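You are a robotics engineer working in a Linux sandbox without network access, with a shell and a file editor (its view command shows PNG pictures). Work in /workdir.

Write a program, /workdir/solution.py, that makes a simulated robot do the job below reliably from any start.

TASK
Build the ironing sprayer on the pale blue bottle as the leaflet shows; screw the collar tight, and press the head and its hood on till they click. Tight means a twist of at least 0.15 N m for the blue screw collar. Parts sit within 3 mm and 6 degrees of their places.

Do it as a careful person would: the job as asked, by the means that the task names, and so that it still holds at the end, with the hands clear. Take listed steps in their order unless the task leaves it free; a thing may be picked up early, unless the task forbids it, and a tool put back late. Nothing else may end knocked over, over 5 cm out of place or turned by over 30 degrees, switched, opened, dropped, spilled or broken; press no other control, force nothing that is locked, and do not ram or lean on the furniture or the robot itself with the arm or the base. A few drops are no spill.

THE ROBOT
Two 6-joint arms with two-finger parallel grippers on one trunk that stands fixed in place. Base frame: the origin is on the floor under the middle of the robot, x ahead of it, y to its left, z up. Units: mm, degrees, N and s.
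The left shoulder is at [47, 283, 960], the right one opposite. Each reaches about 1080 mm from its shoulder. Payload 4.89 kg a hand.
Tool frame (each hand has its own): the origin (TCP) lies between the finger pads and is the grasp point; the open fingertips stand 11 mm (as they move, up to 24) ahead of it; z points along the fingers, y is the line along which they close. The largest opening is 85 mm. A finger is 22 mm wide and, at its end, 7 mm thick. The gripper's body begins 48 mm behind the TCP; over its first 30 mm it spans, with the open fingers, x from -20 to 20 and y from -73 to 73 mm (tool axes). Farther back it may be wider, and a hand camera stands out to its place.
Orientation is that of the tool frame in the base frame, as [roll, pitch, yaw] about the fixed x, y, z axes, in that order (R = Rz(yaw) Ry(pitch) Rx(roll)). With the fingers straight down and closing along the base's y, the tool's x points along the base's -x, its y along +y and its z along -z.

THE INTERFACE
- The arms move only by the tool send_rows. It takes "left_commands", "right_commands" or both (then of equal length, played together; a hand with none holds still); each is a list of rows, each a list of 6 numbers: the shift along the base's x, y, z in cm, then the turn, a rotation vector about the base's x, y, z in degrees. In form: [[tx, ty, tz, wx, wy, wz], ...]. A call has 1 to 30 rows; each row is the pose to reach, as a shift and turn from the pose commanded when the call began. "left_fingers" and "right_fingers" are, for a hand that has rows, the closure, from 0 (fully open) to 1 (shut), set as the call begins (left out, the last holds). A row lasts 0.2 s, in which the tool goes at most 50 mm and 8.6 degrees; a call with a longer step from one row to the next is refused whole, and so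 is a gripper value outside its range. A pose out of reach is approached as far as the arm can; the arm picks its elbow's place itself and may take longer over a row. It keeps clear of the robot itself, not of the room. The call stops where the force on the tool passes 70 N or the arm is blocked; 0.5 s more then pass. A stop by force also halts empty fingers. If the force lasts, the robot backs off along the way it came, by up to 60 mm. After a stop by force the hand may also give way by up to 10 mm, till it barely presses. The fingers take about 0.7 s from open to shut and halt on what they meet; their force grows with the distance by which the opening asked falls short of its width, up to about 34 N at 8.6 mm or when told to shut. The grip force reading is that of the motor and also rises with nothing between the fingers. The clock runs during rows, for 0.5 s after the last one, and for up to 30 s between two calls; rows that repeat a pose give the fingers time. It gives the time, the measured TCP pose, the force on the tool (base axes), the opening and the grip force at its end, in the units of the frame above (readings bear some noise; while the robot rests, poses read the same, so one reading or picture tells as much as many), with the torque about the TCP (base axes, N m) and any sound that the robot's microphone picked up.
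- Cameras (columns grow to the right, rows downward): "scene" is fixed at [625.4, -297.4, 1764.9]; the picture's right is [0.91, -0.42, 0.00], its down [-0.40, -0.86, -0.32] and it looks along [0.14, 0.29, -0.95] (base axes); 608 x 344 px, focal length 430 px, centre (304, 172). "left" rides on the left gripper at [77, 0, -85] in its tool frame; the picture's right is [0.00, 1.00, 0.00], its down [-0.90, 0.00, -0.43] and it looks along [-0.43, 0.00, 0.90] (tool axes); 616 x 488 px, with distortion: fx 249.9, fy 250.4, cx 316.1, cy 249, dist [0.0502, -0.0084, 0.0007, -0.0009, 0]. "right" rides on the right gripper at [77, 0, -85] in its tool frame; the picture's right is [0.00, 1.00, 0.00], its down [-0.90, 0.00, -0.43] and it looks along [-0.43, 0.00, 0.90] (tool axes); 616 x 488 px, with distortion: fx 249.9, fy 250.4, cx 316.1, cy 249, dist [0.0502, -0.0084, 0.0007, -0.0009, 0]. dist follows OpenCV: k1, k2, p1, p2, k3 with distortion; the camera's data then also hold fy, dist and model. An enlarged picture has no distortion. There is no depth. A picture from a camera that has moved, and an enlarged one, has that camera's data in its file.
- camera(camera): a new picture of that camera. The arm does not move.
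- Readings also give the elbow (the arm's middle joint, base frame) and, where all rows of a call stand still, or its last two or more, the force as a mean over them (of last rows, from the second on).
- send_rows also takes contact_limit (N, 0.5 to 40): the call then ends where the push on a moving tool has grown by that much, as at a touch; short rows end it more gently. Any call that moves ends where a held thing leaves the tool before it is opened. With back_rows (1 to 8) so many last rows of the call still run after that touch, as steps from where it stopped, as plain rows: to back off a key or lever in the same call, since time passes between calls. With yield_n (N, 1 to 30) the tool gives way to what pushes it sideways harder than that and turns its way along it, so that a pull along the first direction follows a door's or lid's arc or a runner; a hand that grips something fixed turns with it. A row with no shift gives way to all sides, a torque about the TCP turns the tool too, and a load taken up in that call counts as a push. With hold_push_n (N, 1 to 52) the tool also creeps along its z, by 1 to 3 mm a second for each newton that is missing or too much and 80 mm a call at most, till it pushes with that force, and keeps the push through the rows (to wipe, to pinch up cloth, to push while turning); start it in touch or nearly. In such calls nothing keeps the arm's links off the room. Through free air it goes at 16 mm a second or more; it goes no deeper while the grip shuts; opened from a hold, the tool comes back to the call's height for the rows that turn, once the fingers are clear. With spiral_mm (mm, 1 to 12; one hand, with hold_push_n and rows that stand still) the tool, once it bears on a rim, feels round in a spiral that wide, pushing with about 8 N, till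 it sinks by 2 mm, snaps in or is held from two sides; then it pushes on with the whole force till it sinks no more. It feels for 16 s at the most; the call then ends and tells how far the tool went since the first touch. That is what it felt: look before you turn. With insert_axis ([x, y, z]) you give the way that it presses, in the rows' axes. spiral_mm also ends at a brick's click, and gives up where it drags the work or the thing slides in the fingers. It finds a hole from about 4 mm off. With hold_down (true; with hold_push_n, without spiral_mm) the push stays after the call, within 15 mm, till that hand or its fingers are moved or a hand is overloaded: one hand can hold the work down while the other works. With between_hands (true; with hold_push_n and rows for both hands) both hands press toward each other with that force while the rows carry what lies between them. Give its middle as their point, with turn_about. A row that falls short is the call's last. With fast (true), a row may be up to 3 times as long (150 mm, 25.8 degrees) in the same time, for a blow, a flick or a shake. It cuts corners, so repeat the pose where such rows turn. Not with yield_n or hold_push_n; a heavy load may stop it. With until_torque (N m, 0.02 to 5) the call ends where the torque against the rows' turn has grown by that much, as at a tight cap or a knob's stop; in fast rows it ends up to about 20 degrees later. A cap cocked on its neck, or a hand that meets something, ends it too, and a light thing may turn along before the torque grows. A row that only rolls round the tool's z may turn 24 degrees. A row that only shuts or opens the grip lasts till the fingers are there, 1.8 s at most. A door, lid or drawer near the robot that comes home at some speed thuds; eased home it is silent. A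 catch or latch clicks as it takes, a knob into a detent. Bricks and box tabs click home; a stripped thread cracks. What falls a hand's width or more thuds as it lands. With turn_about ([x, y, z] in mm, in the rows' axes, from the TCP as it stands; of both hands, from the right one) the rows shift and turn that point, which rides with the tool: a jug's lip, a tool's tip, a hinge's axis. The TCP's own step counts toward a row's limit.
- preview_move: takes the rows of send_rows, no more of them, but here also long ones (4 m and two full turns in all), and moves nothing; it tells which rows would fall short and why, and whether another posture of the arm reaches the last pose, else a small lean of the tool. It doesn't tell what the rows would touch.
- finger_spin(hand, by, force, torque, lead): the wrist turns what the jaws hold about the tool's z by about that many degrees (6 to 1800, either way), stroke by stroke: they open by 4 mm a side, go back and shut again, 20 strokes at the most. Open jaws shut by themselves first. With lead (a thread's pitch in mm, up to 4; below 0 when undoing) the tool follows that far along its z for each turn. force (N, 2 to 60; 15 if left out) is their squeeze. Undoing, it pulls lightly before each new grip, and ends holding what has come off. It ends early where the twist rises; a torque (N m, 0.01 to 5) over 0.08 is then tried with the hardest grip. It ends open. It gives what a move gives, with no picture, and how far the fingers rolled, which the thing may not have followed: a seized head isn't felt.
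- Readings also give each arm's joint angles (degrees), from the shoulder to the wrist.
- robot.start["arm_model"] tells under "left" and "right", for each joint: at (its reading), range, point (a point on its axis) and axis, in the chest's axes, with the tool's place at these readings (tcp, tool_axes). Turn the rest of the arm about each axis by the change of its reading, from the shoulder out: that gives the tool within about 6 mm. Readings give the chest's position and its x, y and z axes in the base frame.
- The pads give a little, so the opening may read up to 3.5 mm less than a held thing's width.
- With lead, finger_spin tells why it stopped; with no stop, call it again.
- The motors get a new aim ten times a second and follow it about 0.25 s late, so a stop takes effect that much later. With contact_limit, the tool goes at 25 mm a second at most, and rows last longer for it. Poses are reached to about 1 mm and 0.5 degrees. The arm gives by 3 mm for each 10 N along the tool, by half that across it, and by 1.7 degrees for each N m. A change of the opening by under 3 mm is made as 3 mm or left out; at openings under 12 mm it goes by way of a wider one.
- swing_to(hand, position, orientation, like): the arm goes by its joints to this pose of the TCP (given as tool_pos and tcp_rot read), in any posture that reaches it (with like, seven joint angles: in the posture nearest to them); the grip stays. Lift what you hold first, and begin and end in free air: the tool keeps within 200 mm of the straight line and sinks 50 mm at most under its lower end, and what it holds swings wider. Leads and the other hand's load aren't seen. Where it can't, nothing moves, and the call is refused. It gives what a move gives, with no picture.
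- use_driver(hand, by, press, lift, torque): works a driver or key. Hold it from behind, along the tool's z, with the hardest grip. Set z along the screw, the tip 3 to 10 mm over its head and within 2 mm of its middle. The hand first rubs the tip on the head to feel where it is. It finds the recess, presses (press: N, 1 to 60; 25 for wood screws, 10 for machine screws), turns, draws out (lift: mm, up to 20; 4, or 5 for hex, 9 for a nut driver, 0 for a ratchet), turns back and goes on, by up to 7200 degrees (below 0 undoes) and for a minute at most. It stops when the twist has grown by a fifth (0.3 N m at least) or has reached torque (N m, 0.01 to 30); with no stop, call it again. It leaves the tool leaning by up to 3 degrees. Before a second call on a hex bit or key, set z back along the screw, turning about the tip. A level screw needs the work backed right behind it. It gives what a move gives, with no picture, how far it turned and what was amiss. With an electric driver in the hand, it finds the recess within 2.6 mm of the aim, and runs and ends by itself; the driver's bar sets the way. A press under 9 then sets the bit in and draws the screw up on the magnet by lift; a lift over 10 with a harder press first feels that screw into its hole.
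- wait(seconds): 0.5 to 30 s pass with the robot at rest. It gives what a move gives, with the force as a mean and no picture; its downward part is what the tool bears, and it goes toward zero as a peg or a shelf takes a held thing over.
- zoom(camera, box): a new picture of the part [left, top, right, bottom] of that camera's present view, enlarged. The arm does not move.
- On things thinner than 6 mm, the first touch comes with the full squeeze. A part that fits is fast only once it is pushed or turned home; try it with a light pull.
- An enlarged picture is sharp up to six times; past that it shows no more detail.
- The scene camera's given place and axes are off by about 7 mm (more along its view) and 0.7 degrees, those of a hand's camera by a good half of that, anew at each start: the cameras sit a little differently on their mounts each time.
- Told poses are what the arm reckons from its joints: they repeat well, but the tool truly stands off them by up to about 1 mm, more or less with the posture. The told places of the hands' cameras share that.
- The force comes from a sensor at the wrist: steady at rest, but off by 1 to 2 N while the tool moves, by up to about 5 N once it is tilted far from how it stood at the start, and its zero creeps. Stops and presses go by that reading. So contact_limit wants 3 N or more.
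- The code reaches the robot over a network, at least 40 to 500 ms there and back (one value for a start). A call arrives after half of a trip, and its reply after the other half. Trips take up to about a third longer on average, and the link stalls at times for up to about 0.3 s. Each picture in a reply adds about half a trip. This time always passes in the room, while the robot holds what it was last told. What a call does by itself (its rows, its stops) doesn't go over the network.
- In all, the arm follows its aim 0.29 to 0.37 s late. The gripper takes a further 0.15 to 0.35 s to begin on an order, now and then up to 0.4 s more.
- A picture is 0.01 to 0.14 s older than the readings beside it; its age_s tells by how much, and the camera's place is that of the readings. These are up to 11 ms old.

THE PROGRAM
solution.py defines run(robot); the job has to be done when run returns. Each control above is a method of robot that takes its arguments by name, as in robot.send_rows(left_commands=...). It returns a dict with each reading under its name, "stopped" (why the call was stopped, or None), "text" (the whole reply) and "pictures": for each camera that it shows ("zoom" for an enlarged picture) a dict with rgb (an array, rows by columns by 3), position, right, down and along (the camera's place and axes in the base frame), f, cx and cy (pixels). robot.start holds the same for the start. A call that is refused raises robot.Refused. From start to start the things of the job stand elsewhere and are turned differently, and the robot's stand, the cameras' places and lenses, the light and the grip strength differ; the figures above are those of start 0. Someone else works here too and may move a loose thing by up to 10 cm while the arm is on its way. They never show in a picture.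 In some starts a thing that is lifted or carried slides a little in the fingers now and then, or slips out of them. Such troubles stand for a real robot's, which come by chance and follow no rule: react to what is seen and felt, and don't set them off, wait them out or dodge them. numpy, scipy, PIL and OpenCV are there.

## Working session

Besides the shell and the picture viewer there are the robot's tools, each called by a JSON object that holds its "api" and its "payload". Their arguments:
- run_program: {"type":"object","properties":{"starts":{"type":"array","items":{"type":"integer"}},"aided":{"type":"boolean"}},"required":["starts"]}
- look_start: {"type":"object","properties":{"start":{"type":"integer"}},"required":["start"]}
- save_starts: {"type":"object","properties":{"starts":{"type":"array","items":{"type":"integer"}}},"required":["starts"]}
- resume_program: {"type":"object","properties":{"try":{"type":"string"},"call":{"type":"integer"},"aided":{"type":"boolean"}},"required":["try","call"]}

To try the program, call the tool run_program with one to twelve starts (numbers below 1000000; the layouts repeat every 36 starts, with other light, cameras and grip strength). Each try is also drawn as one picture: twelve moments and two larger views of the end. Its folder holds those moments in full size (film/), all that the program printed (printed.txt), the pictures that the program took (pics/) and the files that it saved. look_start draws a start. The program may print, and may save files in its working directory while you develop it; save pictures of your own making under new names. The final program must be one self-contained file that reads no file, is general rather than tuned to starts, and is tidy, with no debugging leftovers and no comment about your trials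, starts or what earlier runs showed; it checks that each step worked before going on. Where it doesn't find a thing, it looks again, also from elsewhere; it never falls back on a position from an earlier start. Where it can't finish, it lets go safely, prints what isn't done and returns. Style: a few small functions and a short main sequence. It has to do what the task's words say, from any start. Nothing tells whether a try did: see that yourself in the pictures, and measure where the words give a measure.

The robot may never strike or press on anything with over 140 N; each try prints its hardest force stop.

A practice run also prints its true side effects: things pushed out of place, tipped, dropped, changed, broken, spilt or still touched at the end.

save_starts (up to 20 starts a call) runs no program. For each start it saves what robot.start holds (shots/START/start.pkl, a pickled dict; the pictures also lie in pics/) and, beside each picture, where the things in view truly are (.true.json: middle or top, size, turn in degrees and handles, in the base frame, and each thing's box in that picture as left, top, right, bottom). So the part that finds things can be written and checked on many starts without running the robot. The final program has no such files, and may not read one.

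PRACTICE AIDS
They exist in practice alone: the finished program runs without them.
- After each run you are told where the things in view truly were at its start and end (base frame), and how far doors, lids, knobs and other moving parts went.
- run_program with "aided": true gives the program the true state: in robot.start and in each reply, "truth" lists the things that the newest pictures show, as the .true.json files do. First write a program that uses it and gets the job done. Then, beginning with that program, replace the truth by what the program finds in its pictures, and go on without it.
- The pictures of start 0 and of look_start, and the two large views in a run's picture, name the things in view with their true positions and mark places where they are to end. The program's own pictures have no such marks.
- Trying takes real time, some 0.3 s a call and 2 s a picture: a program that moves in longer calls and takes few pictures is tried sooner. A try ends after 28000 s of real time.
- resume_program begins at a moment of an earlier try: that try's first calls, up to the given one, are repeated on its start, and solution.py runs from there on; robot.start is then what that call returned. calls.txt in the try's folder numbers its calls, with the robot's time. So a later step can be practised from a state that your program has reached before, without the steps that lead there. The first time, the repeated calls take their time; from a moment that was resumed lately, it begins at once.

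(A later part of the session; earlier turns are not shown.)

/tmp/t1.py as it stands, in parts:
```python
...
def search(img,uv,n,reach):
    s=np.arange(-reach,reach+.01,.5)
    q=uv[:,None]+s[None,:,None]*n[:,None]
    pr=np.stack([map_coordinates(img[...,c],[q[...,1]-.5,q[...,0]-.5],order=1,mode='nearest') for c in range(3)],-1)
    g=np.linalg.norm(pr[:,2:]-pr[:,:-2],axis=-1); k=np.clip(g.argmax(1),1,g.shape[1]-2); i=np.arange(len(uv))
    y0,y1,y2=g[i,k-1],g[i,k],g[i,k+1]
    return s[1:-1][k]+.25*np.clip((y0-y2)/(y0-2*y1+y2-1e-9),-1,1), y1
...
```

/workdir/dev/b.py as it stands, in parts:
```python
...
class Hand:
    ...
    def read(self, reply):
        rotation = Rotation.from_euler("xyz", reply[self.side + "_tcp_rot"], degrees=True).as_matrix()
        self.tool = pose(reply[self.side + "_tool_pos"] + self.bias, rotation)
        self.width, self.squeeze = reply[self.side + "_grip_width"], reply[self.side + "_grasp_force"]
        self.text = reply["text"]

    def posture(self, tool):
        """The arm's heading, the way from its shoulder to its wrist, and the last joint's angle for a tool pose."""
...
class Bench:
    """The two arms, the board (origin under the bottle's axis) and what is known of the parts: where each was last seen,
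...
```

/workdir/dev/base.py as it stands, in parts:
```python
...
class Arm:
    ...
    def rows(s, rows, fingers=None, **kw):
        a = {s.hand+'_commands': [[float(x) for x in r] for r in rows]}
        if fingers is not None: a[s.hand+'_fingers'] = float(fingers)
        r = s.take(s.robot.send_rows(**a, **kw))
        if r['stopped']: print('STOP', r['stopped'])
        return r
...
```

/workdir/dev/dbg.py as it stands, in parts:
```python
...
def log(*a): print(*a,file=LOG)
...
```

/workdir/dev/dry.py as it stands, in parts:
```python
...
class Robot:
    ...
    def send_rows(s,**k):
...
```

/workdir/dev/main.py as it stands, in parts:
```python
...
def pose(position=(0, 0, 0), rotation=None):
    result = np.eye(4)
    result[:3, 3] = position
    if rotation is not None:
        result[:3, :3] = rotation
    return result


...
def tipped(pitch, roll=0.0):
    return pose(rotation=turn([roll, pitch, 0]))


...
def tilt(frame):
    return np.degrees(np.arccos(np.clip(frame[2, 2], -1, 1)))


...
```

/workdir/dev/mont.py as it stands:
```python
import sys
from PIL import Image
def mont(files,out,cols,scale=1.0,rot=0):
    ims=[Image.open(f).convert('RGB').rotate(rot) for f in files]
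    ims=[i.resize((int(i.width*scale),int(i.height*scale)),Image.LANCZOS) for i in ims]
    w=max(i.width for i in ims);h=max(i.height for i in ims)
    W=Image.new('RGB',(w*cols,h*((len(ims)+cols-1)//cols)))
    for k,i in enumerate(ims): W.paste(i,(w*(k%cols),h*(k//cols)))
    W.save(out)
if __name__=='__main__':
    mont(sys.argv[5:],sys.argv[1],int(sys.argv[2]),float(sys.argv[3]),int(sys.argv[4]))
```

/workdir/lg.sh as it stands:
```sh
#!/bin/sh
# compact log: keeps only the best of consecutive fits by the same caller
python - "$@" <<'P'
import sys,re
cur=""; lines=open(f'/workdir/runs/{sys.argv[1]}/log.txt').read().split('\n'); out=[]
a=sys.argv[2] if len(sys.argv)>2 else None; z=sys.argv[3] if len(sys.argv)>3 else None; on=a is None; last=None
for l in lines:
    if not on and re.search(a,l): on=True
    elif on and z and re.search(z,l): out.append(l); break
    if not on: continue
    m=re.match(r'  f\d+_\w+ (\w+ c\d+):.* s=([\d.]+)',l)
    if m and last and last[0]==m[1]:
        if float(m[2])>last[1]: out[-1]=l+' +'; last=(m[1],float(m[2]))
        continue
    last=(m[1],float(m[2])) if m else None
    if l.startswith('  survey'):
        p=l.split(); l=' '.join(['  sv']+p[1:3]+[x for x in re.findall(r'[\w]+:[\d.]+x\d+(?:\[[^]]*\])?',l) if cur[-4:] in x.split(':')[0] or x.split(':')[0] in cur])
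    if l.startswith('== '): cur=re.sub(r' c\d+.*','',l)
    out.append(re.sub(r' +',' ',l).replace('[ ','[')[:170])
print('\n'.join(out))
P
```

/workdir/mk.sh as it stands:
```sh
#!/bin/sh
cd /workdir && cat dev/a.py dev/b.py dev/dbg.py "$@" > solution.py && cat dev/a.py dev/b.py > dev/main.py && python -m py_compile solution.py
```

```bash
cd /workdir; for s in 85 90 92; do echo "#### $s"; ./lg.sh 051_start$s '@@ DROP trigger' 'FAILED|OK slide on the trig' | grep -v '^ f[0-9]' | cut -c1-150 | head -50; done
```

```text
#### 85
@@ DROP trigger row 6/11 at [-12.13 -93.57 243.56]
 [499 send_rows t=924.7] heard: thud
 T blue trigger [800.0, 7.0, 770.0] -105.0 82 [757.0, 783.0]
!! slide_on c503: dropped on purpose
@@ trouble dropped on purpose
== stand_back c503 1138s
== slide_on trigger c510 1147s
 heading 59.0
 HEAD c515 [0.69 -0.69 0.12] nod=1.0 roll=-1.3 yaw=58.9 slack {} [0.85, 0.85, 0.85]
 T blue trigger [800.0, 7.0, 770.0] -105.0 82 [757.0, 783.0]
 T red spray nozzle [825.0, -55.0, 784.0] -90.0 0 [776.0, 792.0]
 T white spray head [841.0, 159.0, 926.0] -121.0 1 [912.0, 940.0]
 T blue head hood [763.0, -153.0, 773.0] 108.0 0 [762.0, 785.0]
 T pale blue sprayer bottle [835.0, 150.0, 824.0] -91.0 0 [762.0, 887.0]
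 sv 16 right trigger:0.87x3[-42, -162]
 inspect trigger n=2 [795.75 -12.3 767.81] up=[0.99 -0.01 0.12] yaw=75 s=1.00
 T blue trigger [800.0, 7.0, 770.0] -105.0 82 [757.0, 783.0]
== reposition trigger c522 1173s
 take trigger right [] w=55.0 yaw=-15 lean=21 room=8
  f075_TRIGGER take c525: [795.28 -11.32 768.29] d=[0.83 0.59 0.48] up=[-14.78 -55.06] yaw=90.8 s=0.73 +
 [534 send_rows t=998.9] stopped in row 6 (right hand): contact
 set down [-143.99 -18.48 6.01] up=[0.99 0. 0.14]
 sv 17 left trigger:0.91x5[-143, -22]
 inspect trigger n=4 [692.21 129.31 768.25] up=[0.99 -0. 0.15] yaw=-252 s=1.00
 T blue trigger [685.0, 148.0, 770.0] -72.0 82 [757.0, 783.0]
 take trigger left [3] w=16.0 yaw=108 lean=36 room=8
 HEAD c563 [0.06 0.02 0.51] nod=0.9 roll=-0.2 yaw=59.3 slack {} [0.92, 0.92, 0.92]
== handle_head c563 1270s
!! handle_head c563: the head is out of reach
!! set_straight c563: the head is out of reach
!! slide_on c563: the head is out of reach
@@ trouble the head is out of reach
== stand_back c563 1270s
== slide_on trigger c567 1280s
 HEAD c572 [-0.1 0.04 0.43] nod=1.0 roll=-0.2 yaw=59.2 slack {} [0.91, 0.91, 0.91]
== handle_head c572 1291s
!! handle_head c572: the head is out of reach
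!! set_straight c572: the head is out of reach
!! slide_on c572: the head is out of reach
@@ trouble the head is out of reach
== stand_back c572 1291s
 [573 send_rows t=1088.2] stopped in row 18 (left hand): the held thing left the tool; the commanded pose is now the measured one
!! set_down c573: stopped in row 18 (left hand): the held thing left the tool; the commanded pose is now the measured one
!! stand_back c573: stopped in row 18 (left hand): the held thing left the tool; the commanded pose is now the measured one
@@ trouble stopped in row 18 (left hand): the held thing left the tool; the commanded pose is now the
== stand_back c573 1296s
 [574 send_rows t=1089.5] heard: thud
!! stand_back c574: something fell
@@ trouble something fell
== slide_on trigger c574 1297s
#### 90

#### 92
@@ DROP trigger row 2/10 at [-10.12 -108.06 142.4 ]
 [556 send_rows t=1035.3] heard: thud
 T blue trigger [866.0, 24.0, 770.0] -16.0 82 [757.0, 783.0]
!! slide_on c560: dropped on purpose
@@ trouble dropped on purpose
== stand_back c560 1137s
== slide_on trigger c567 1145s
 heading 62.0
 HEAD c572 [0.08 0.11 0.65] nod=0.5 roll=0.2 yaw=62.2 slack {} [0.91, 0.91, 0.91]
 T blue trigger [866.0, 24.0, 770.0] -16.0 82 [757.0, 783.0]
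 T red spray nozzle [825.0, -55.0, 784.0] -90.0 0 [776.0, 792.0]
 T white spray head [840.0, 160.0, 926.0] -118.0 1 [912.0, 940.0]
 T blue head hood [797.0, -179.0, 773.0] -138.0 0 [762.0, 785.0]
 T pale blue sprayer bottle [835.0, 150.0, 824.0] -91.0 0 [762.0, 887.0]
 sv 18 right
 sv 19 left
 sv 20 right
 sv 21 left
 sv 22 right trigger:0.82x5[51, -133]
 inspect trigger n=5 [885.15 18.89 767.74] up=[0.99 -0. 0.15] yaw=-196 s=1.00
 T blue trigger [866.0, 24.0, 770.0] -16.0 82 [757.0, 783.0]
== reposition trigger c591 1210s
 take trigger left [] w=15.0 yaw=-16 lean=1 room=8
 [607 send_rows t=1158.8] stopped in row 7 (left hand): contact
 set down [-167.75 7.91 6.01] up=[0.99 0. 0.14]
 sv 23 left trigger:0.93x2[-169, 7]
 inspect trigger n=2 [667.91 157.77 767.68] up=[0.99 -0.01 0.12] yaw=-23 s=1.00
 T blue trigger [686.0, 150.0, 770.0] 156.0 82 [757.0, 783.0]
 take trigger left [3] w=16.0 yaw=-23 lean=38 room=8
 HEAD c634 [-0.16 0.79 0.92] nod=0.6 roll=0.4 yaw=62.1 slack {} [0.89, 0.89, 0.89]
== handle_head c634 1299s
!! handle_head c634: the head is out of reach
!! set_straight c634: the head is out of reach
!! slide_on c634: the head is out of reach
@@ trouble the head is out of reach
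== stand_back c634 1299s
== slide_on trigger c638 1311s
 HEAD c643 [-0.44 0.82 0.92] nod=0.7 roll=0.4 yaw=62.1 slack {} [0.91, 0.9, 0.9]
== handle_head c643 1322s
!! handle_head c643: the head is out of reach
!! set_straight c643: the head is out of reach
!! slide_on c643: the head is out of reach
@@ trouble the head is out of reach
== stand_back c643 1322s
 set down [-165. 300. 13.05] up=[0.91 -0. 0.42]
== slide_on trigger c651 1343s
 heading 62.0
 HEAD c656 [0. 0.46 0.68] nod=0.6 roll=0.1 yaw=62.2 slack {} [0.9, 0.89, 0.9]
 T blue trigger [680.0, 435.0, 770.0] 121.0 82 [757.0, 783.0]
 T red spray nozzle [825.0, -55.0, 784.0] -90.0 0 [776.0, 792.0]
```

```bash
cd /workdir; for s in 94 102 101; do echo "#### $s"; ./lg.sh 051_start$s '@@ DROP trigger' 'FAILED|OK slide on the trig' | grep -v '^ f[0-9]' | cut -c1-190 | head -50; done
```

```text
#### 94
@@ DROP trigger row 2/8 at [-9.13 -107.17 142.94]
 [641 send_rows t=1418.2] heard: thud
 T blue trigger [774.0, 53.0, 770.0] -85.0 82 [757.0, 783.0]
!! slide_on c645: dropped on purpose
@@ trouble dropped on purpose
== stand_back c645 1492s
== slide_on trigger c651 1499s
 heading 89.0
 HEAD c656 [0.39 0.33 0.09] nod=3.6 roll=1.2 yaw=89.1 slack {} [0.84, 0.84, 0.84]
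 T blue trigger [774.0, 53.0, 770.0] -85.0 82 [757.0, 783.0]
 T red spray nozzle [775.0, -55.0, 784.0] -90.0 0 [776.0, 792.0]
 T white spray head [785.0, 162.0, 926.0] -91.0 4 [910.0, 941.0]
 T blue head hood [724.0, -137.0, 773.0] -164.0 0 [762.0, 785.0]
 T pale blue sprayer bottle [785.0, 150.0, 824.0] -91.0 0 [762.0, 887.0]
 sv 22 right trigger:0.89x3[-9, -117]
 inspect trigger n=2 [775.04 33.35 768.98] up=[0.99 -0. 0.14] yaw=-265 s=1.00
 T blue trigger [774.0, 53.0, 770.0] -85.0 82 [757.0, 783.0]
== reposition trigger c663 1572s
 take trigger right [] w=13.0 yaw=95 lean=8 room=8
  f103_TRIGGER take c666: [777.73  33.26 769.02] d=[ 1.34 -0.25  0.04] up=[  7.74 -56.24] yaw=94.5 s=0.78 +
 [678 send_rows t=1515.0] stopped in row 6 (right hand): contact
 set down [-156.01 -18.48 6.01] up=[0.99 0. 0.14]
 sv 23 left trigger:0.91x3[-156, -17]
 inspect trigger n=2 [629.04 133.93 767.83] up=[0.99 0. 0.11] yaw=72 s=1.00
 T blue trigger [635.0, 152.0, 770.0] -109.0 82 [757.0, 783.0]
 take trigger left [3] w=16.0 yaw=72 lean=39 room=8
 HEAD c707 [0.2 0.5 0.51] nod=3.7 roll=0.7 yaw=88.9 slack {} [0.84, 0.84, 0.84]
 T blue trigger [790.0, 149.0, 1051.0] 119.0 65 [1031.0, 1072.0]
 T red spray nozzle [775.0, -55.0, 784.0] -90.0 0 [776.0, 792.0]
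 T white spray head [785.0, 162.0, 926.0] -91.0 4 [910.0, 941.0]
 T blue head hood [724.0, -137.0, 773.0] -164.0 0 [762.0, 785.0]
 T pale blue sprayer bottle [785.0, 150.0, 824.0] -91.0 0 [762.0, 887.0]
 HEAD c713 [0.08 0.21 0.44] nod=3.6 roll=0.4 yaw=89.0 slack {} [0.88, 0.88, 0.88]
 offset [64.52 -1.07 60.62]
 [716 send_rows t=1613.1] heard: thud | stopped in row 9 (left hand): the held thing left the tool; the commanded pose is now the measured one
!! slide_on c716: stopped in row 9 (left hand): the held thing left the tool; the commanded pose is now the measured one
@@ trouble stopped in row 9 (left hand): the held thing left the tool; the commanded pose is now the 
== stand_back c716 1794s
== slide_on trigger c723 1804s
 heading 89.0
 HEAD c728 [0.44 0.25 0.31] nod=3.5 roll=1.2 yaw=89.1 slack {} [0.84, 0.84, 0.84]
 T blue trigger [790.0, 234.0, 767.0] 92.0 99 [753.0, 781.0]
 T red spray nozzle [775.0, -55.0, 784.0] -90.0 0 [776.0, 792.0]
 T white spray head [785.0, 162.0, 926.0] -91.0 4 [910.0, 941.0]
 T blue head hood [724.0, -137.0, 773.0] -164.0 0 [762.0, 785.0]
 T pale blue sprayer bottle [785.0, 150.0, 824.0] -91.0 0 [762.0, 887.0]
 sv 24 left trigger:0.86x5[2, 103]
 inspect trigger n=3 [789.06 254.75 768.23] up=[-0.99 0.01 -0.15] yaw=-268 s=1.00
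 T blue trigger [790.0, 234.0, 767.0] 92.0 99 [753.0, 781.0]
== reposition trigger c735 1890s
#### 102
@@ DROP trigger row 5/10 at [-8.74 -107.5 243.16]
 [521 send_rows t=1019.1] heard: thud
 T blue trigger [780.0, -21.0, 767.0] 76.0 99 [753.0, 781.0]
!! slide_on c525: dropped on purpose
@@ trouble dropped on purpose
== stand_back c525 1123s
== slide_on trigger c532 1130s
 heading 62.0
 HEAD c537 [0.4 -0.34 0.8 ] nod=0.8 roll=0.0 yaw=62.1 slack {} [0.94, 0.94, 0.94]
 T blue trigger [780.0, -21.0, 767.0] 76.0 99 [753.0, 781.0]
 T red spray nozzle [825.0, -55.0, 784.0] -90.0 0 [776.0, 792.0]
 T white spray head [840.0, 160.0, 926.0] -118.0 1 [912.0, 941.0]
 T blue head hood [838.0, -160.0, 773.0] 14.0 0 [762.0, 785.0]
 T pale blue sprayer bottle [835.0, 150.0, 824.0] -92.0 0 [762.0, 887.0]
 sv 16 right trigger:0.83x4[-49, -153]
 inspect trigger n=4 [784.62 -2.17 767.3 ] up=[-0.99 -0.02 -0.15] yaw=76 s=1.00
 T blue trigger [780.0, -21.0, 767.0] 76.0 99 [753.0, 781.0]
== reposition trigger c544 1171s
 take trigger right [] w=13.0 yaw=76 lean=8 room=8
 [555 send_rows t=1104.9] the right forearm leant on something, up to 41 N | stopped in row 19 (right hand): the arm was blocked (forearm on something outside); the comma
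!! set_down c555: stopped in row 19 (right hand): the arm was blocked (forearm on something outside); the commanded pose is now the measured one
!! reposition c555: stopped in row 19 (right hand): the arm was blocked (forearm on something outside); the commanded pose is now the measured one
!! slide_on c555: stopped in row 19 (right hand): the arm was blocked (forearm on something outside); the commanded pose is now the measured one
@@ trouble stopped in row 19 (right hand): the arm was blocked (forearm on something outside); the co
== stand_back c555 1209s
 [556 send_rows t=1106.1] the right forearm leant on something, up to 8 N
 [557 send_rows t=1107.7] the right forearm leant on something, up to 8 N
 [559 send_rows t=1114.5] stopped in row 7 (right hand): contact
 set down [-150. -195. 7.55] up=[0. 0.01 -1. ]
== slide_on trigger c564 1235s
 heading 62.0
 HEAD c569 [0.75 -0.09 0.81] nod=0.8 roll=0.0 yaw=62.1 slack {} [0.92, 0.92, 0.92]
 T blue trigger [687.0, -39.0, 789.0] -121.0 180 [762.0, 817.0]
 T red spray nozzle [825.0, -55.0, 784.0] -90.0 0 [776.0, 792.0]
 T white spray head [841.0, 160.0, 926.0] -118.0 1 [912.0, 941.0]
 T blue head hood [839.0, -160.0, 773.0] 14.0 0 [762.0, 785.0]
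 T pale blue sprayer bottle [835.0, 150.0, 824.0] -92.0 0 [762.0, 887.0]
 sv 17 right trigger:0.84x1[-148, -194]
== reposition trigger c572 1249s
 take trigger right [] w=15.0 yaw=-120 lean=35 room=8
 [587 send_rows t=1177.6] the right forearm leant on something, up to 80 N | hardest press of base, trunk or arm so far: 79 N | stopped in row 7 (right hand): the arm was
!! set_down c587: stopped in row 7 (right hand): the arm was blocked (forearm on something outside); the commanded pose is now the measured one
!! reposition c587: stopped in row 7 (right hand): the arm was blocked (forearm on something outside); the commanded pose is now the measured one
!! slide_on c587: stopped in row 7 (right hand): the arm was blocked (forearm on something outside); the commanded pose is now the measured one
@@ trouble stopped in row 7 (right hand): the arm was blocked (forearm on something outside); the com
== stand_back c587 1280s
 [588 send_rows t=1178.8] the right forearm leant on something, up to 48 N | hardest press of base, trunk or arm so far: 79 N
 [589 send_rows t=1180.4] the right forearm leant on something, up to 15 N | hardest press of base, trunk or arm so far: 79 N
 [590 send_rows t=1185.0] the right forearm leant on something, up to 15 N | hardest press of base, trunk or arm so far: 79 N
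 [591 send_rows t=1187.0] hardest press of base, trunk or arm so far: 79 N
#### 101
@@ DROP trigger row 3/13 at [-10.8 -107. 176.08]
 [518 send_rows t=1115.7] heard: thud
 T blue trigger [939.0, -101.0, 770.0] -104.0 82 [757.0, 783.0]
!! slide_on c522: dropped on purpose
@@ trouble dropped on purpose
== stand_back c522 1206s
== slide_on trigger c529 1215s
 heading 38.0
 HEAD c534 [-0.51 0.69 0.78] nod=2.3 roll=-0.4 yaw=38.2 slack {} [0.87, 0.87, 0.87]
 T blue trigger [939.0, -101.0, 770.0] -104.0 82 [757.0, 783.0]
 T red spray nozzle [925.0, -205.0, 784.0] -90.0 0 [776.0, 792.0]
 T white spray head [944.0, 8.0, 926.0] -142.0 2 [911.0, 941.0]
 T blue head hood [880.0, -218.0, 773.0] 96.0 0 [762.0, 785.0]
 T pale blue sprayer bottle [935.0, 0.0, 824.0] -90.0 0 [762.0, 887.0]
 sv 16 right trigger:0.84x6[-2, -115]
 inspect trigger n=4 [933.91 -119.65 769.47] up=[0.99 -0.01 0.13] yaw=76 s=1.00
 T blue trigger [939.0, -101.0, 770.0] -104.0 82 [757.0, 783.0]
== reposition trigger c541 1249s
!! reposition c541: there is no room to grip the trigger
!! slide_on c541: there is no room to grip the trigger
@@ trouble there is no room to grip the trigger
== stand_back c541 1250s
== slide_on trigger c547 1262s
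 heading 38.0
 HEAD c552 [-0.76 0.54 0.91] nod=2.3 roll=-0.3 yaw=38.2 slack {} [0.88, 0.88, 0.88]
 T blue trigger [939.0, -101.0, 770.0] -104.0 82 [757.0, 783.0]
 T red spray nozzle [925.0, -205.0, 784.0] -90.0 0 [776.0, 792.0]
 T white spray head [944.0, 8.0, 926.0] -142.0 2 [911.0, 941.0]
 T blue head hood [880.0, -218.0, 773.0] 96.0 0 [762.0, 785.0]
 T pale blue sprayer bottle [935.0, 0.0, 824.0] -90.0 0 [762.0, 887.0]
 sv 17 right trigger:0.85x6[-2, -115]
 inspect trigger n=4 [933.73 -119.8 769.88] up=[0.99 -0.02 0.13] yaw=77 s=1.00
 T blue trigger [939.0, -101.0, 770.0] -104.0 82 [757.0, 783.0]
== reposition trigger c559 1317s
!! reposition c559: there is no room to grip the trigger
!! slide_on c559: there is no room to grip the trigger
@@ trouble there is no room to grip the trigger
== stand_back c559 1317s
== slide_on trigger c565 1331s
 heading 38.0
 HEAD c570 [-0.85 0.64 0.88] nod=2.4 roll=-0.3 yaw=38.2 slack {} [0.87, 0.85, 0.87]
 T blue trigger [939.0, -101.0, 770.0] -104.0 82 [757.0, 783.0]
 T red spray nozzle [925.0, -205.0, 784.0] -90.0 0 [776.0, 792.0]
 T white spray head [944.0, 8.0, 926.0] -142.0 2 [911.0, 941.0]
 T blue head hood [880.0, -218.0, 773.0] 96.0 0 [762.0, 785.0]
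 T pale blue sprayer bottle [935.0, 0.0, 824.0] -90.0 0 [762.0, 887.0]
 sv 18 right trigger:0.83x7[-2, -115]
 inspect trigger n=5 [933.63 -119.84 769.72] up=[0.99 -0.01 0.13] yaw=76 s=1.00
 T blue trigger [939.0, -101.0, 770.0] -104.0 82 [757.0, 783.0]
== reposition trigger c577 1376s
```

```bash
cd /workdir; ls runs/051_start102 | grep -v '^f[0-9]\|^state\|^survey'; ls runs/051_start102/film; grep -E '^(54[5-9]|55[0-9]|57[5-9]|58[0-9]) ' runs/051_start102/trace.txt | cut -c1-200; echo; grep -E '^(69[0-9]|70[0-9]|71[0-9]) ' runs/051_start94/trace.txt | cut -c1-220
```

```text
calls.txt
film
film.png
log.txt
pics
printed.txt
solution.py
trace.txt
00_0s.png
01_53s.png
02_108s.png
03_177s.png
04_276s.png
05_432s.png
06_637s.png
07_803s.png
08_992s.png
09_1197s.png
10_1421s.png
11_1762s.png
545 open_to<take right n=2 [770.1, -87.6, 905.8] [179.9, 11.7, -100.1] F=[0.4, -0.2, -0.3] T=[0.02, 0.03, 0.0] w=34.9 g=0.0
546 move<travel right n=11 [777.1, -31.6, 833.9] [-179.0, 8.6, -103.6] F=[0.6, 0.1, -0.6] T=[-0.01, 0.07, 0.0] w=34.9 g=0.0
548 open_to<take right n=2 [777.1, -31.6, 834.1] [-179.0, 8.6, -103.6] F=[0.4, -0.1, -0.6] T=[0.01, 0.04, -0.01] w=22.1 g=0.0
549 move<settle right n=2 [776.7, -32.3, 822.9] [-179.5, 8.8, -104.2] F=[0.4, -0.4, -0.6] T=[0.06, 0.05, -0.01] w=22.1 g=0.0
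550 move<glide right n=11 [776.6, -32.2, 792.8] [-179.5, 8.8, -104.2] F=[0.2, -0.4, -0.1] T=[0.05, 0.02, 0.0] w=22.1 g=0.0
551 move<settle right n=2 [776.6, -32.2, 792.9] [-179.5, 8.8, -104.2] F=[0.2, -0.2, -0.4] T=[0.03, 0.02, 0.0] w=22.1 g=0.1
552 open_to<take right n=2 [776.6, -32.2, 792.9] [-179.5, 8.8, -104.2] F=[0.3, -0.3, -0.4] T=[0.03, 0.03, 0.01] w=14.1 g=29.8
553 move<take right n=5 [776.8, -32.3, 837.0] [-179.5, 8.8, -104.2] F=[0.2, -0.8, -1.5] T=[0.13, 0.0, -0.01] w=14.1 g=30.1
554 move<travel right n=22 [715.9, 63.5, 1001.9] [-179.9, -39.2, 141.0] F=[0.6, 0.1, -0.4] T=[-0.08, -0.01, 0.03] w=14.1 g=30.3
555 move<travel right n=19 [673.0, 130.9, 829.3] [178.9, -73.1, 60.6] F=[0.1, -0.1, -1.9] T=[0.28, -0.17, 0.07] w=14.1 g=29.7
556 open_to<release left n=2 [459.7, 350.1, 1109.7] [179.9, 14.9, 140.2] F=[0.2, 0.7, -0.5] T=[-0.11, 0.01, -0.03] w=84.8 g=0.1
557 move<release left n=4 [459.8, 349.6, 1139.6] [179.9, 14.9, 140.2] F=[0.6, 0.6, -2.0] T=[-0.11, 0.03, -0.04] w=84.8 g=0.1
558 move<travel right n=18 [673.7, -60.7, 818.4] [178.9, -73.1, 60.6] F=[0.7, -0.3, -1.9] T=[0.29, -0.14, 0.16] w=14.1 g=30.4
559 move<glide right n=7 [674.6, -60.5, 805.1] [178.9, -73.1, 60.5] F=[0.2, -0.6, -1.2] T=[0.27, -0.17, 0.09] w=14.1 g=30.0
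575 move<travel right n=2 [693.5, -31.3, 834.7] [-179.8, 35.1, 59.7] F=[0.8, -0.5, -1.3] T=[-0.05, 0.16, -0.08] w=38.4 g=0.1
577 open_to<take right n=2 [693.5, -31.2, 835.0] [-179.8, 35.1, 59.7] F=[0.9, -0.5, -1.0] T=[-0.02, 0.16, -0.09] w=23.7 g=0.0
578 move<settle right n=2 [692.5, -30.3, 823.4] [180.0, 33.9, 59.0] F=[0.7, -0.5, -1.3] T=[-0.05, 0.16, -0.08] w=23.7 g=0.0
579 move<glide right n=12 [693.6, -30.4, 793.0] [180.0, 33.9, 59.0] F=[0.9, -0.7, -1.0] T=[0.0, 0.17, -0.09] w=23.7 g=0.0
580 move<settle right n=2 [693.0, -29.6, 793.2] [180.0, 33.9, 59.0] F=[0.9, -0.5, -1.1] T=[-0.03, 0.18, -0.08] w=23.7 g=0.1
581 settle<take right n=2 [692.5, -30.6, 793.1] [180.0, 33.9, 59.0] F=[0.8, -0.2, -1.2] T=[-0.07, 0.17, -0.07] w=23.7 g=0.2
582 settle<take right n=2 [692.9, -31.1, 793.1] [179.4, 33.5, 58.6] F=[0.8, 0.1, -0.9] T=[-0.09, 0.15, -0.06] w=23.7 g=0.0
583 open_to<take right n=2 [692.9, -31.1, 793.2] [179.4, 33.5, 58.6] F=[0.8, -0.3, -1.2] T=[-0.07, 0.18, -0.08] w=16.0 g=26.1
584 move<take right n=5 [692.9, -31.0, 838.7] [179.4, 33.5, 58.6] F=[1.1, -0.1, -1.8] T=[-0.13, 0.21, -0.09] w=16.0 g=24.9
585 move<travel right n=22 [683.4, 145.7, 866.5] [179.2, -63.0, 72.6] F=[0.6, -0.1, -1.2] T=[0.17, -0.08, 0.11] w=16.0 g=26.2
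586 move<travel right n=3 [683.8, 145.7, 799.4] [179.3, -62.9, 72.5] F=[0.2, -0.1, -1.2] T=[0.16, -0.11, 0.07] w=16.0 g=25.6
587 move<glide right n=7 [684.8, 145.9, 797.2] [177.5, -63.5, 74.1] F=[-0.5, -1.3, -1.4] T=[0.23, -0.13, 0.05] w=16.0 g=26.4
588 open_to<release left n=2 [459.5, 349.7, 1110.4] [179.9, 14.9, 140.1] F=[0.0, 0.8, -1.1] T=[-0.13, -0.03, -0.03] w=84.8 g=0.2
589 move<release left n=4 [459.4, 349.6, 1140.5] [179.9, 14.9, 140.1] F=[-1.1, 0.6, -1.3] T=[-0.1, -0.19, 0.0] w=84.8 g=0.0

690 move<travel left n=17 [624.8, 122.8, 832.1] [179.3, 38.8, -108.5] F=[1.6, 2.3, -1.9] T=[-0.2, 0.17, 0.07] w=37.2 g=0.1
692 open_to<take left n=2 [624.8, 122.8, 832.2] [179.4, 38.8, -108.5] F=[1.5, 1.9, -1.9] T=[-0.15, 0.16, 0.07] w=25.3 g=0.1
693 move<settle left n=2 [624.7, 122.3, 820.9] [-179.9, 37.6, -108.0] F=[1.6, 2.4, -1.9] T=[-0.22, 0.18, 0.07] w=25.3 g=0.1
694 settle<take left n=2 [625.6, 123.0, 820.9] [-180.0, 37.6, -108.6] F=[1.4, 1.8, -1.4] T=[-0.19, 0.16, 0.06] w=25.3 g=0.1
695 settle<take left n=2 [625.6, 122.9, 820.9] [-180.0, 37.6, -108.1] F=[1.2, 2.3, -1.7] T=[-0.21, 0.14, 0.03] w=25.3 g=0.0
696 move<glide left n=11 [625.6, 121.8, 791.5] [-180.0, 37.6, -108.1] F=[1.6, 2.3, -1.9] T=[-0.21, 0.17, 0.07] w=25.3 g=0.0
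697 move<settle left n=2 [624.9, 122.2, 790.5] [-180.0, 37.6, -108.1] F=[2.2, 2.2, -2.0] T=[-0.18, 0.24, 0.13] w=25.3 g=0.1
698 settle<take left n=2 [624.9, 122.2, 790.6] [-180.0, 37.6, -108.1] F=[2.0, 2.4, -2.2] T=[-0.19, 0.2, 0.09] w=25.3 g=0.1
699 settle<take left n=2 [625.4, 123.3, 791.7] [-179.9, 37.6, -108.6] F=[1.6, 2.4, -2.1] T=[-0.2, 0.16, 0.07] w=25.3 g=0.0
700 open_to<take left n=2 [625.4, 123.3, 791.7] [-179.9, 37.6, -108.6] F=[1.1, 2.4, -2.3] T=[-0.18, 0.1, 0.03] w=16.0 g=23.1
701 move<take left n=5 [625.6, 123.1, 836.3] [-180.0, 37.6, -108.6] F=[1.4, 1.8, -2.9] T=[-0.08, 0.13, 0.03] w=16.0 g=22.4
702 move<travel left n=22 [761.6, 165.5, 1075.7] [179.7, 22.3, 134.3] F=[-0.7, -0.7, -0.9] T=[0.09, -0.15, 0.03] w=16.0 g=22.6
703 move<travel left n=4 [779.5, 169.8, 1081.3] [-179.9, 20.2, 119.9] F=[-1.0, 0.2, -0.6] T=[-0.01, -0.16, 0.02] w=16.0 g=22.8
704 open_to<watch right n=2 [459.5, -350.0, 1110.3] [-179.6, 15.1, -139.8] F=[-0.1, 0.3, 0.1] T=[-0.05, -0.05, -0.01] w=85.1 g=0.0
705 move<travel right n=17 [641.7, 99.9, 1009.3] [179.5, 42.1, -160.6] F=[1.6, -1.2, 1.2] T=[0.07, 0.23, 0.17] w=85.1 g=0.0
708 move<travel left n=22 [787.9, 260.1, 1014.6] [179.2, -45.6, -97.3] F=[-1.3, -1.0, 0.0] T=[0.15, -0.18, 0.1] w=16.0 g=22.4
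709 move<travel left n=3 [788.8, 264.4, 999.5] [178.8, -48.9, -90.4] F=[-1.3, -1.4, 0.4] T=[0.22, -0.17, 0.11] w=16.0 g=22.0
710 open_to<watch right n=2 [641.7, 99.7, 1009.2] [179.5, 42.1, -160.6] F=[1.2, -1.1, 0.4] T=[0.08, 0.14, 0.15] w=85.1 g=0.1
711 move<travel right n=6 [633.3, 142.3, 1008.9] [-179.9, 41.9, -176.7] F=[1.3, -1.5, 0.9] T=[0.13, 0.2, 0.14] w=85.1 g=0.1
716 move<bring_to_head left n=9 [785.9, 226.8, 940.7] [178.7, -48.9, -90.4] F=[-1.6, -1.0, 0.3] T=[0.17, -0.19, 0.15] w=10.1 g=0.7
717 open_to<release left n=2 [785.9, 226.8, 940.7] [178.7, -48.9, -90.4] F=[-1.4, -1.3, 0.2] T=[0.17, -0.17, 0.13] w=20.7 g=0.1
718 move<release left n=4 [786.0, 226.9, 970.7] [178.7, -48.9, -90.4] F=[-1.3, -1.3, -0.8] T=[0.08, -0.17, 0.1] w=20.7 g=0.1
719 open_to<release right n=2 [633.4, 142.1, 1008.9] [-179.9, 41.8, -176.7] F=[1.3, -1.3, 0.9] T=[0.1, 0.19, 0.13] w=85.1 g=0.0
```

View /workdir/start0/pics/000_scene.png

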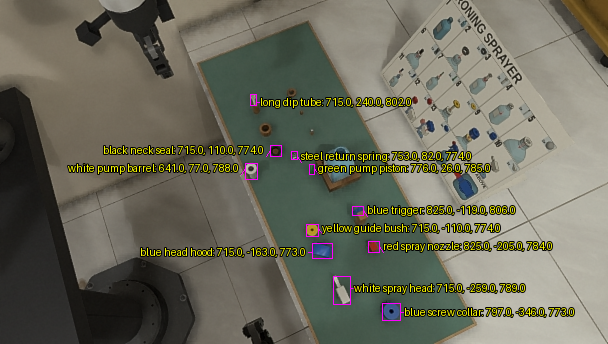

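```bash
cd /workdir; ./mk.sh; grep -l 'leant' runs/*/log.txt; cat > dev/v6.py <<'E'
exec(open('dev/v1.py').read())
import re,os
b=Bench(Fake); rows=[]
for d in sorted(glob.glob('runs/0[45]*_start*')):
    if not os.path.exists(d+'/trace.txt'): continue
    leant={int(m[1]) for m in re.finditer(r'\[(\d+) send_rows[^\n]*leant',open(d+'/log.txt').read())}
    st=sorted(glob.glob(d+'/state*.txt'))
    if not st: continue
    B=np.array(eval(open(st[0]).read())['board'])[:3,3]
    for l in open(d+'/trace.txt'):
        m=re.match(r'(\d+) (\S+) (left|right) n=\d+ (\[.*?\]) (\[.*?\])',l)
        if not m: continue
        h=getattr(b,m[3]); t=pose(eval(m[4]),Rotation.from_euler('xyz',eval(m[5]),degrees=True).as_matrix())
        _,w,_=h.posture(t); p=h.base+w
        if p[2]<880 or int(m[1]) in leant: rows.append((round(p[2]),(p[:2]-B[:2]).round().tolist(),int(m[1]) in leant,d[5:],m[1],m[2],m[3],round(tilt(t@tipped(180)))))
seen=set()
for r in sorted(rows):
    k=(r[3],r[2],r[0]//12)
    if k not in seen: seen.add(k); print(*r)
E
python dev/v6.py | head -70
```

```text
runs/051_start102/log.txt
runs/051_start94/log.txt
787 [-316.0, -545.0] False 051_start94 780 open_to<release right 73
788 [-319.0, -546.0] False 051_start102 559 move<glide right 73
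801 [-320.0, -546.0] False 051_start102 558 move<travel right 73
801 [-316.0, -546.0] False 051_start94 778 move<travel right 73
806 [-261.0, -356.0] True 051_start102 555 move<travel right 73
813 [-252.0, -354.0] True 051_start94 775 move<travel right 73
826 [-228.0, -356.0] True 051_start102 587 move<glide right 64
832 [-228.0, -356.0] False 051_start102 586 move<travel right 63
840 [-360.0, -400.0] False 051_start97 304 move<glide right 57
844 [-250.0, 293.0] False 047_start21 129 settle<take left 57
845 [-258.0, -278.0] False 051_start105 746 open_to<take right 56
847 [-308.0, -559.0] True 051_start102 590 move<travel right 63
848 [-401.0, -431.0] False 051_start96 818 move<glide right 55
848 [-343.0, -482.0] False 051_start85 794 open_to<release right 55
848 [-319.0, -546.0] False 051_start102 561 move<release right 73
848 [-316.0, -546.0] False 051_start94 781 move<release right 73
864 [-402.0, -431.0] False 051_start96 817 move<travel right 55
864 [-343.0, -482.0] False 051_start85 792 move<travel right 55
869 [-392.0, -460.0] False 051_start97 668 move<settle right 57
875 [-258.0, -278.0] False 051_start105 740 settle<take right 56
875 [-250.0, 293.0] False 047_start21 125 settle<take left 57
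1329 [-558.0, 338.0] True 051_start102 556 open_to<release left 15
1359 [-558.0, 338.0] True 051_start102 557 move<release left 15
```

```bash
cd /workdir; python - <<'E'
import glob,re,os
for d in sorted(glob.glob('runs/0[345]*_start*')):
    f=d+'/log.txt'
    if not os.path.exists(f): continue
    t=open(f).read().split('\n'); cur=''; ev=[]
    for i,l in enumerate(t):
        if l.startswith('== ') and re.match(r'== (lower_in|screw|press|slide|square)',l): cur=' '.join(l.split()[1:-2])
        if 'left the tool' in l and l.startswith('  ['):
            c=re.search(r'\[(\d+)',l)[1]
            tr=[x for x in open(d+'/trace.txt') if x.startswith(c+' ')]
            ev.append(f"{cur} c{c} {re.search(r'row \d+',l)[0]} {' '.join(tr[0].split()[1:7]) if tr else ''}")
    p=open(d+'/printed.txt').read().strip().split('\n')[-1][:40] if os.path.exists(d+'/printed.txt') else ''
    if ev: print(d[5:],'|',' ;; '.join(ev),'|',p)
E
ls runs | cut -d_ -f1 | uniq -c | tail -22 | tr '\n' ' '
```

```text
036_start8 | lower_in seal c62 row 3 move<line_up left n=3 [927.0, 54.5, 927.7] | Not done: put on the seal; put on the ba
039_start3 | lower_in piston c216 row 9 move<travel left n=9 [843.1, 121.0, 960.6] ;; slide_on nozzle c637 row 7 move<travel right n=7 [733.5, -112.6, 804.1] | The sprayer is built.
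049_start48 | press_hood hood c668 row 21 move<travel right n=21 [736.5, -46.1, 807.3] | RuntimeError: too many calls
049_start60 | slide_on trigger c446 row 8 move<travel right n=8 [786.4, -39.6, 1016.2] ;; slide_on trigger c474 row 15 move<travel right n=21 [643.7, 0.4, 981.8] | The sprayer is built.
049_start70 | lower_in collar c281 row 6 move<travel right n=11 [740.8, -16.5, 977.6] | RuntimeError: too many calls
051_start105 | slide_on trigger c612 row 4 move<travel left n=22 [611.5, 34.0, 950.7] | end
051_start85 | slide_on trigger c573 row 18 move<travel left n=18 [668.5, 452.9, 815.2] | end
051_start90 | lower_in bush c301 row 5 move<travel right n=10 [762.7, -12.7, 969.7] ;; slide_on trigger c515 row 3 move<travel right n=12 [875.5, -8.2, 979.7] | end
051_start94 | lower_in barrel c87 row 7 move<travel left n=9 [719.4, 174.7, 976.4] ;; lower_in ball c213 row 1 open_to<take left n=2 [860.1, 299.1, 791.9] ;; slide_on trigger c716 row 9 move<bring_to_head left n=9 [785.9, 226.8, 940.7] | FAILED set the head straight
051_start97 | lower_in bush c282 row 1 carry_to<line_up right n=1 [709.9, -63.9, 872.4] ;; lower_in bush c331 row 5 move<travel right n=13 [658.3, -142.7, 970.3] | end
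      1 030       2 031       1 032       1 033       1 034       1 035       4 036       1 037       2 038       6 039       1 040       1 041       1 042       1 043       1 044       1 045       1 046       1 047       1 048       8 049      12 050      12 051 
```

```bash
cd /workdir; ./lg.sh 051_start87 '@@ DROP head' 'FAILED' | grep -v '^ f[0-9]' | cut -c1-150 | head -40; ls runs/051_start87 | grep -c inspect; echo; ./lg.sh 051_start94 '@@ DROP bush' 'FAILED' | cut -c1-150 | head -60
```

```text
@@ DROP head row 6/13 at [-102.4 -240.49 183.75]
 [466 send_rows t=1028.4] heard: thud
 T white spray head [807.0, -204.0, 784.0] -118.0 34 [754.0, 813.0]
 T blue head hood [780.0, -166.0, 773.0] 26.0 0 [762.0, 785.0]
!! press_head c470: dropped on purpose
@@ trouble dropped on purpose
== stand_back c470 1124s
== press_head head c477 1133s
 sv 14 right head:0.77x4[-91, -204]
 inspect head n=4 [803.37 -214.7 763.9 ] up=[0. 0. 1.] yaw=52 s=0.00
 T white spray head [807.0, -204.0, 784.0] -118.0 34 [754.0, 813.0]
 T blue head hood [780.0, -166.0, 773.0] 26.0 0 [762.0, 785.0]
 sv 15 left
 sv 16 right head:0.77x4[-92, -206]
 inspect head n=4 [789.81 -201.03 772.47] up=[0.01 1. 0.02] yaw=82 s=0.00
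 T white spray head [807.0, -204.0, 784.0] -118.0 34 [754.0, 813.0]
 T blue head hood [780.0, -166.0, 773.0] 26.0 0 [762.0, 785.0]
 sv 17 left
 sv 18 right head:0.75x10[-96, -209]
 inspect head n=7 [804.48 -213.61 762.95] up=[0. 0. 1.] yaw=64 s=0.00
 T white spray head [807.0, -204.0, 784.0] -118.0 34 [754.0, 813.0]
 T blue head hood [780.0, -166.0, 773.0] 26.0 0 [762.0, 785.0]
 sv 19 left
 sv 20 right head:0.76x4[-89, -203]
 inspect head n=4 [790.78 -200.01 771.89] up=[0.02 1. 0.01] yaw=-237 s=0.00
 T white spray head [807.0, -204.0, 784.0] -118.0 34 [754.0, 813.0]
 T blue head hood [780.0, -166.0, 773.0] 26.0 0 [762.0, 785.0]
 sv 21 left
 sv 22 right head:0.77x4[-90, -204]
 inspect head n=4 [802.74 -213.96 763.14] up=[0. 0. 1.] yaw=57 s=0.00
 T white spray head [807.0, -204.0, 784.0] -118.0 34 [754.0, 813.0]
 T blue head hood [780.0, -166.0, 773.0] 26.0 0 [762.0, 785.0]
 sv 23 left
== find_on_bottle head c526 1325s
 heading 89.0
!! find_on_bottle c532: the head was not found
!! press_head c532: the head was not found
@@ trouble the head was not found
== stand_back c532 1384s
== press_head head c538 1405s
32

@@ DROP bush row 3/10 at [-119.92 -110.51 118.06]
 [344 send_rows t=721.2] heard: thud
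 T yellow guide bush [674.0, 38.0, 771.0] -91.0 48 [756.0, 787.0]
!! lower_in c348: dropped on purpose
@@ trouble dropped on purpose
== stand_back c348 609s
== lower_in bush c355 618s
 sv 16 right bush:0.90x1[-105, -114]
== reposition bush c357 622s
 take bush right [] w=27.0 yaw=4 lean=20 room=5
  f044_BUSH take c360: [675.3   39.83 774.07] d=[-4.6   2.38 -0.12] up=[-55.63  -8.37] yaw=-171.4 s=0.35 +
!! reposition c360: the bush is not where it was seen
!! lower_in c360: the bush is not where it was seen
@@ trouble the bush is not where it was seen
== stand_back c360 634s
== lower_in bush c366 646s
 sv 17 right bush:0.89x1[-105, -114]
== reposition bush c368 650s
 take bush right [] w=27.0 yaw=4 lean=20 room=5
  f050_BUSH take c371: [675.51  38.65 774.18] d=[-4.44  1.77 -0.01] up=[-56.15  -1.21] yaw=-178.9 s=0.37 +
!! reposition c371: the bush is not where it was seen
!! lower_in c371: the bush is not where it was seen
@@ trouble the bush is not where it was seen
== stand_back c371 661s
== lower_in bush c377 672s
 sv 18 right bush:0.89x1[-105, -114]
== reposition bush c379 676s
 take bush right [] w=27.0 yaw=4 lean=20 room=5
  f054_BUSH take c382: [675.76  39.47 774.12] d=[-3.99  1.73 -0.07] up=[-55.95  -5.81] yaw=-173.8 s=0.38 +
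!! reposition c382: the bush is not where it was seen
!! lower_in c382: the bush is not where it was seen
@@ trouble the bush is not where it was seen
== stand_back c382 687s
@@ FAILED put on the bush c388
```

```bash
cd /workdir; ls runs/051_start87/*inspect.jpg | head -12; python dev/mont.py /tmp/m.png 1 0.8 0 $(ls runs/051_start87/*inspect.jpg | tail -20 | head -1) runs/051_start94/f054_BUSH.jpg; ./lg.sh 051_start89 '@@ DROP ball' 'FAILED' | cut -c1-150 | head -50;  ./lg.sh 051_start101 '== slide_on nozzle' 'FAILED' | cut -c1-120 | grep -v '^ f[0-9]\|^ T ' | head -90
```

```text
runs/051_start87/f041_inspect.jpg
runs/051_start87/f054_inspect.jpg
runs/051_start87/f055_inspect.jpg
runs/051_start87/f056_inspect.jpg
runs/051_start87/f057_inspect.jpg
runs/051_start87/f058_inspect.jpg
runs/051_start87/f059_inspect.jpg
runs/051_start87/f060_inspect.jpg
runs/051_start87/f061_inspect.jpg
runs/051_start87/f062_inspect.jpg
runs/051_start87/f063_inspect.jpg
runs/051_start87/f064_inspect.jpg
@@ DROP ball row 2/8 at [-14.29 119.34 91.27]
 [184 send_rows t=432.9] heard: thud
 T steel valve ball [1114.0, 71.0, 754.0] -132.0 130 [747.0, 761.0]
!! lower_in c188: dropped on purpose
@@ trouble dropped on purpose
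== stand_back c188 397s
== lower_in ball c195 411s
 sv 8 left
 sv 9 right
 sv 10 left
 sv 11 right
 sv 12 left
 sv 13 right
 sv 14 left
 sv 15 right ball:0.59x1[-90, 60]
 inspect ball n=1 [845.4 114.67 761.39] up=[0. 0. 1.] yaw=-0 s=0.00
 sv 16 left
 sv 17 right
== find_on_bottle ball c228 501s
 BORE ball [15.73 12.28 8.07] [18.59 15.55 11.04] g-r=-0.02 g=-0.10
 f027_BARREL seen_in_barrel c232: [934.7 49.45 840.39] d=[-0.03 -0.15 0. ] up=[0. 0.] yaw=-0.0 s=0.92
 NOT seated
 T steel valve ball [1114.0, 71.0, 754.0] -132.0 130 [747.0, 761.0]
!! find_on_bottle c232: the ball was not found
!! lower_in c232: the ball was not found
@@ trouble the ball was not found
== stand_back c232 510s
== lower_in ball c239 522s
 sv 18 left
 sv 19 right
 sv 20 left
 sv 21 right
 sv 22 left
 sv 23 right
 sv 24 left
 sv 25 right ball:0.61x1[-90, 61]
 inspect ball n=1 [844.88 115.48 760.8 ] up=[0. 0. 1.] yaw=-0 s=1.00
 take ball left [3] w=8.6 yaw=150 lean=35 room=8
 f029_BALL take c271: [846.69 115.51 760.8 ] d=[1.81 0.02 0. ] up=[0. 0.] yaw=-30.0 s=0.65
!! lower_in c279: the part is not in the fingers as it should be
@@ trouble the part is not in the fingers as it should be
== stand_back c279 603s
== lower_in ball c286 615s
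 sv 26 left
 sv 27 right
 sv 28 left
 sv 29 right
 sv 30 left
 sv 31 right
 sv 32 left ball:0.56x1[-118, 171]
== slide_on nozzle c589 1404s
 heading 38.0
 HEAD c594 [-0.99 0.75 0.64] nod=2.1 roll=-0.3 yaw=38.4 slack {} [0.88, 0.88, 0.88]
 sv 19 right nozzle:1.34x1
 take nozzle right [0] w=16.0 yaw=-90 lean=45 room=5
@@ DROP nozzle row 3/14 at [-11.15 -213.24 126.77]
 [612 send_rows t=1357.2] heard: thud
!! slide_on c616: dropped on purpose
@@ trouble dropped on purpose
== stand_back c616 1455s
== slide_on nozzle c623 1465s
 heading 38.0
 HEAD c628 [-1.62 0.33 0.79] nod=2.2 roll=-0.2 yaw=38.4 slack {} [0.88, 0.89, 0.88]
 sv 20 right nozzle:0.93x12[-15, -165]
 inspect nozzle n=12 [913.66 -182.28 771.3 ] up=[0. 0. 1.] yaw=73 s=1.00
 take nozzle right [0] w=16.0 yaw=-107 lean=45 room=3
 HEAD c654 [-0.54 1.05 0.9 ] nod=2.1 roll=0.0 yaw=38.2 slack {} [0.92, 0.93, 0.93]
 offset [-65.6 0.67 36.22]
 lean -0.29
 HEAD c660 [-1.35 0.88 1.06] nod=2.2 roll=0.4 yaw=38.1 slack {} [0.95, 0.89, 0.89]
 offset [22.08 -0.28 0.38]
 lean -5.54
 HEAD c670 [-0.48 0.55 1.07] nod=1.7 roll=0.3 yaw=38.0 slack {} [0.92, 0.89, 0.89]
 offset [16.95 0.72 -0.81]
 lean -5.46
 HEAD c680 [0.01 0.6 0.82] nod=1.3 roll=0.1 yaw=38.5 slack {} [0.93, 0.93, 0.93]
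 offset [15.77 -1.18 0.27]
 lean -4.6
 HEAD c689 [-0.67 0.43 1.11] nod=1.6 roll=0.3 yaw=39.2 slack {} [0.9, 0.86, 0.87]
 offset [17.34 -0.89 -0.11]
 lean -5.91
 HEAD c699 [0.09 1.05 0.92] nod=1.5 roll=0.4 yaw=40.0 slack {} [0.89, 0.88, 0.89]
 offset [15.83 -0.2 1.72]
 lean -4.04
 HEAD c709 [-0.49 0.4 1.09] nod=1.6 roll=0.2 yaw=40.7 slack {} [0.88, 0.87, 0.88]
 offset [17.24 -0.74 -0.19]
 lean -5.57
 HEAD c719 [-0.07 1.05 0.79] nod=1.5 roll=0.2 yaw=41.4 slack {} [0.92, 0.93, 0.94]
 offset [16.59 -0.52 0.74]
 lean -4.48
 HEAD c728 [-0.06 0.74 0.86] nod=1.4 roll=0.2 yaw=42.0 slack {} [0.95, 0.95, 0.96]
 offset [15.82 -0.51 0.54]
 lean -4.55
 HEAD c738 [-0.53 0.41 0.94] nod=1.4 roll=0.2 yaw=41.9 slack {} [0.87, 0.87, 0.87]
 offset [17.31 0.29 -0.03]
 lean -5.45
 HEAD c748 [-0.81 0.68 1.17] nod=1.4 roll=0.1 yaw=41.7 slack {} [0.89, 0.9, 0.89]
 offset [17.38 -0.46 1.77]
 lean -5.01
 HEAD c758 [-0.02 0.95 0.86] nod=1.4 roll=0.2 yaw=41.8 slack {} [0.95, 0.91, 0.95]
 offset [15.86 -0.11 -0.54]
 lean -4.22
 HEAD c768 [-0.09 1.03 0.88] nod=1.4 roll=0.2 yaw=42.4 slack {} [0.91, 0.93, 0.93]
 offset [16.6 -0.41 0.85]
 lean -4.88
!! slide_on c776: the nozzle does not go onto the nose
@@ trouble the nozzle does not go onto the nose
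== stand_back c776 2066s
== slide_on nozzle c781 2081s
 heading 38.0
 HEAD c786 [-0.44 -0.09 0.5 ] nod=1.3 roll=-0.3 yaw=43.3 slack {} [0.9, 0.9, 0.9]
== handle_head c786 2095s
 HEAD c806 [-0.13 0.65 0.82] nod=0.3 roll=-0.6 yaw=38.0 slack {} [0.87, 0.87, 0.87]
 HEAD c812 [0.36 0.88 0.81] nod=0.4 roll=-0.4 yaw=37.8 slack {} [0.94, 0.94, 0.94]
 offset [-66.07 0.2 34.27]
 lean -0.05
 HEAD c818 [0.2 1.49 0.84] nod=0.5 roll=-0.1 yaw=37.7 slack {} [0.93, 0.92, 0.93]
 offset [20.38 -0.01 0.19]
 lean -4.41
 HEAD c828 [-0.83 0.27 1.14] nod=-1.1 roll=0.3 yaw=38.2 slack {} [0.91, 0.92, 0.92]
 offset [18.41 -0.12 -0.23]
 lean -5.59
 HEAD c838 [-0.03 0.64 0.98] nod=-0.9 roll=0.2 yaw=38.5 slack {} [0.89, 0.94, 0.95]
 offset [17.06 -1.05 1.28]
 lean -5.6
 HEAD c848 [-0.14 0.53 0.96] nod=-1.0 roll=0.3 yaw=38.7 slack {} [0.97, 0.93, 0.97]
 offset [17.41 0.19 -0.04]
 lean -5.31
 HEAD c858 [-0.21 0.3 0.87] nod=-1.3 roll=0.3 yaw=38.4 slack {} [0.96, 0.96, 0.96]
 offset [17.39 0.56 1.4 ]
 lean -4.75
 HEAD c868 [-0.4 0.36 1.01] nod=-1.2 roll=0.4 yaw=38.8 slack {} [0.97, 0.97, 0.97]
 offset [17.17 -0.74 -0.25]
 lean -6.04
 HEAD c878 [0.37 1.48 0.92] nod=0.1 roll=0.1 yaw=40.1 slack {} [0.93, 0.93, 0.96]
 offset [15.7 -0.99 1.25]
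 lean -3.76
 HEAD c888 [0.01 0.44 0.83] nod=-1.1 roll=0.3 yaw=39.9 slack {} [0.98, 0.94, 0.98]
 offset [17.62 0.1 -0.36]
 lean -5.0
```

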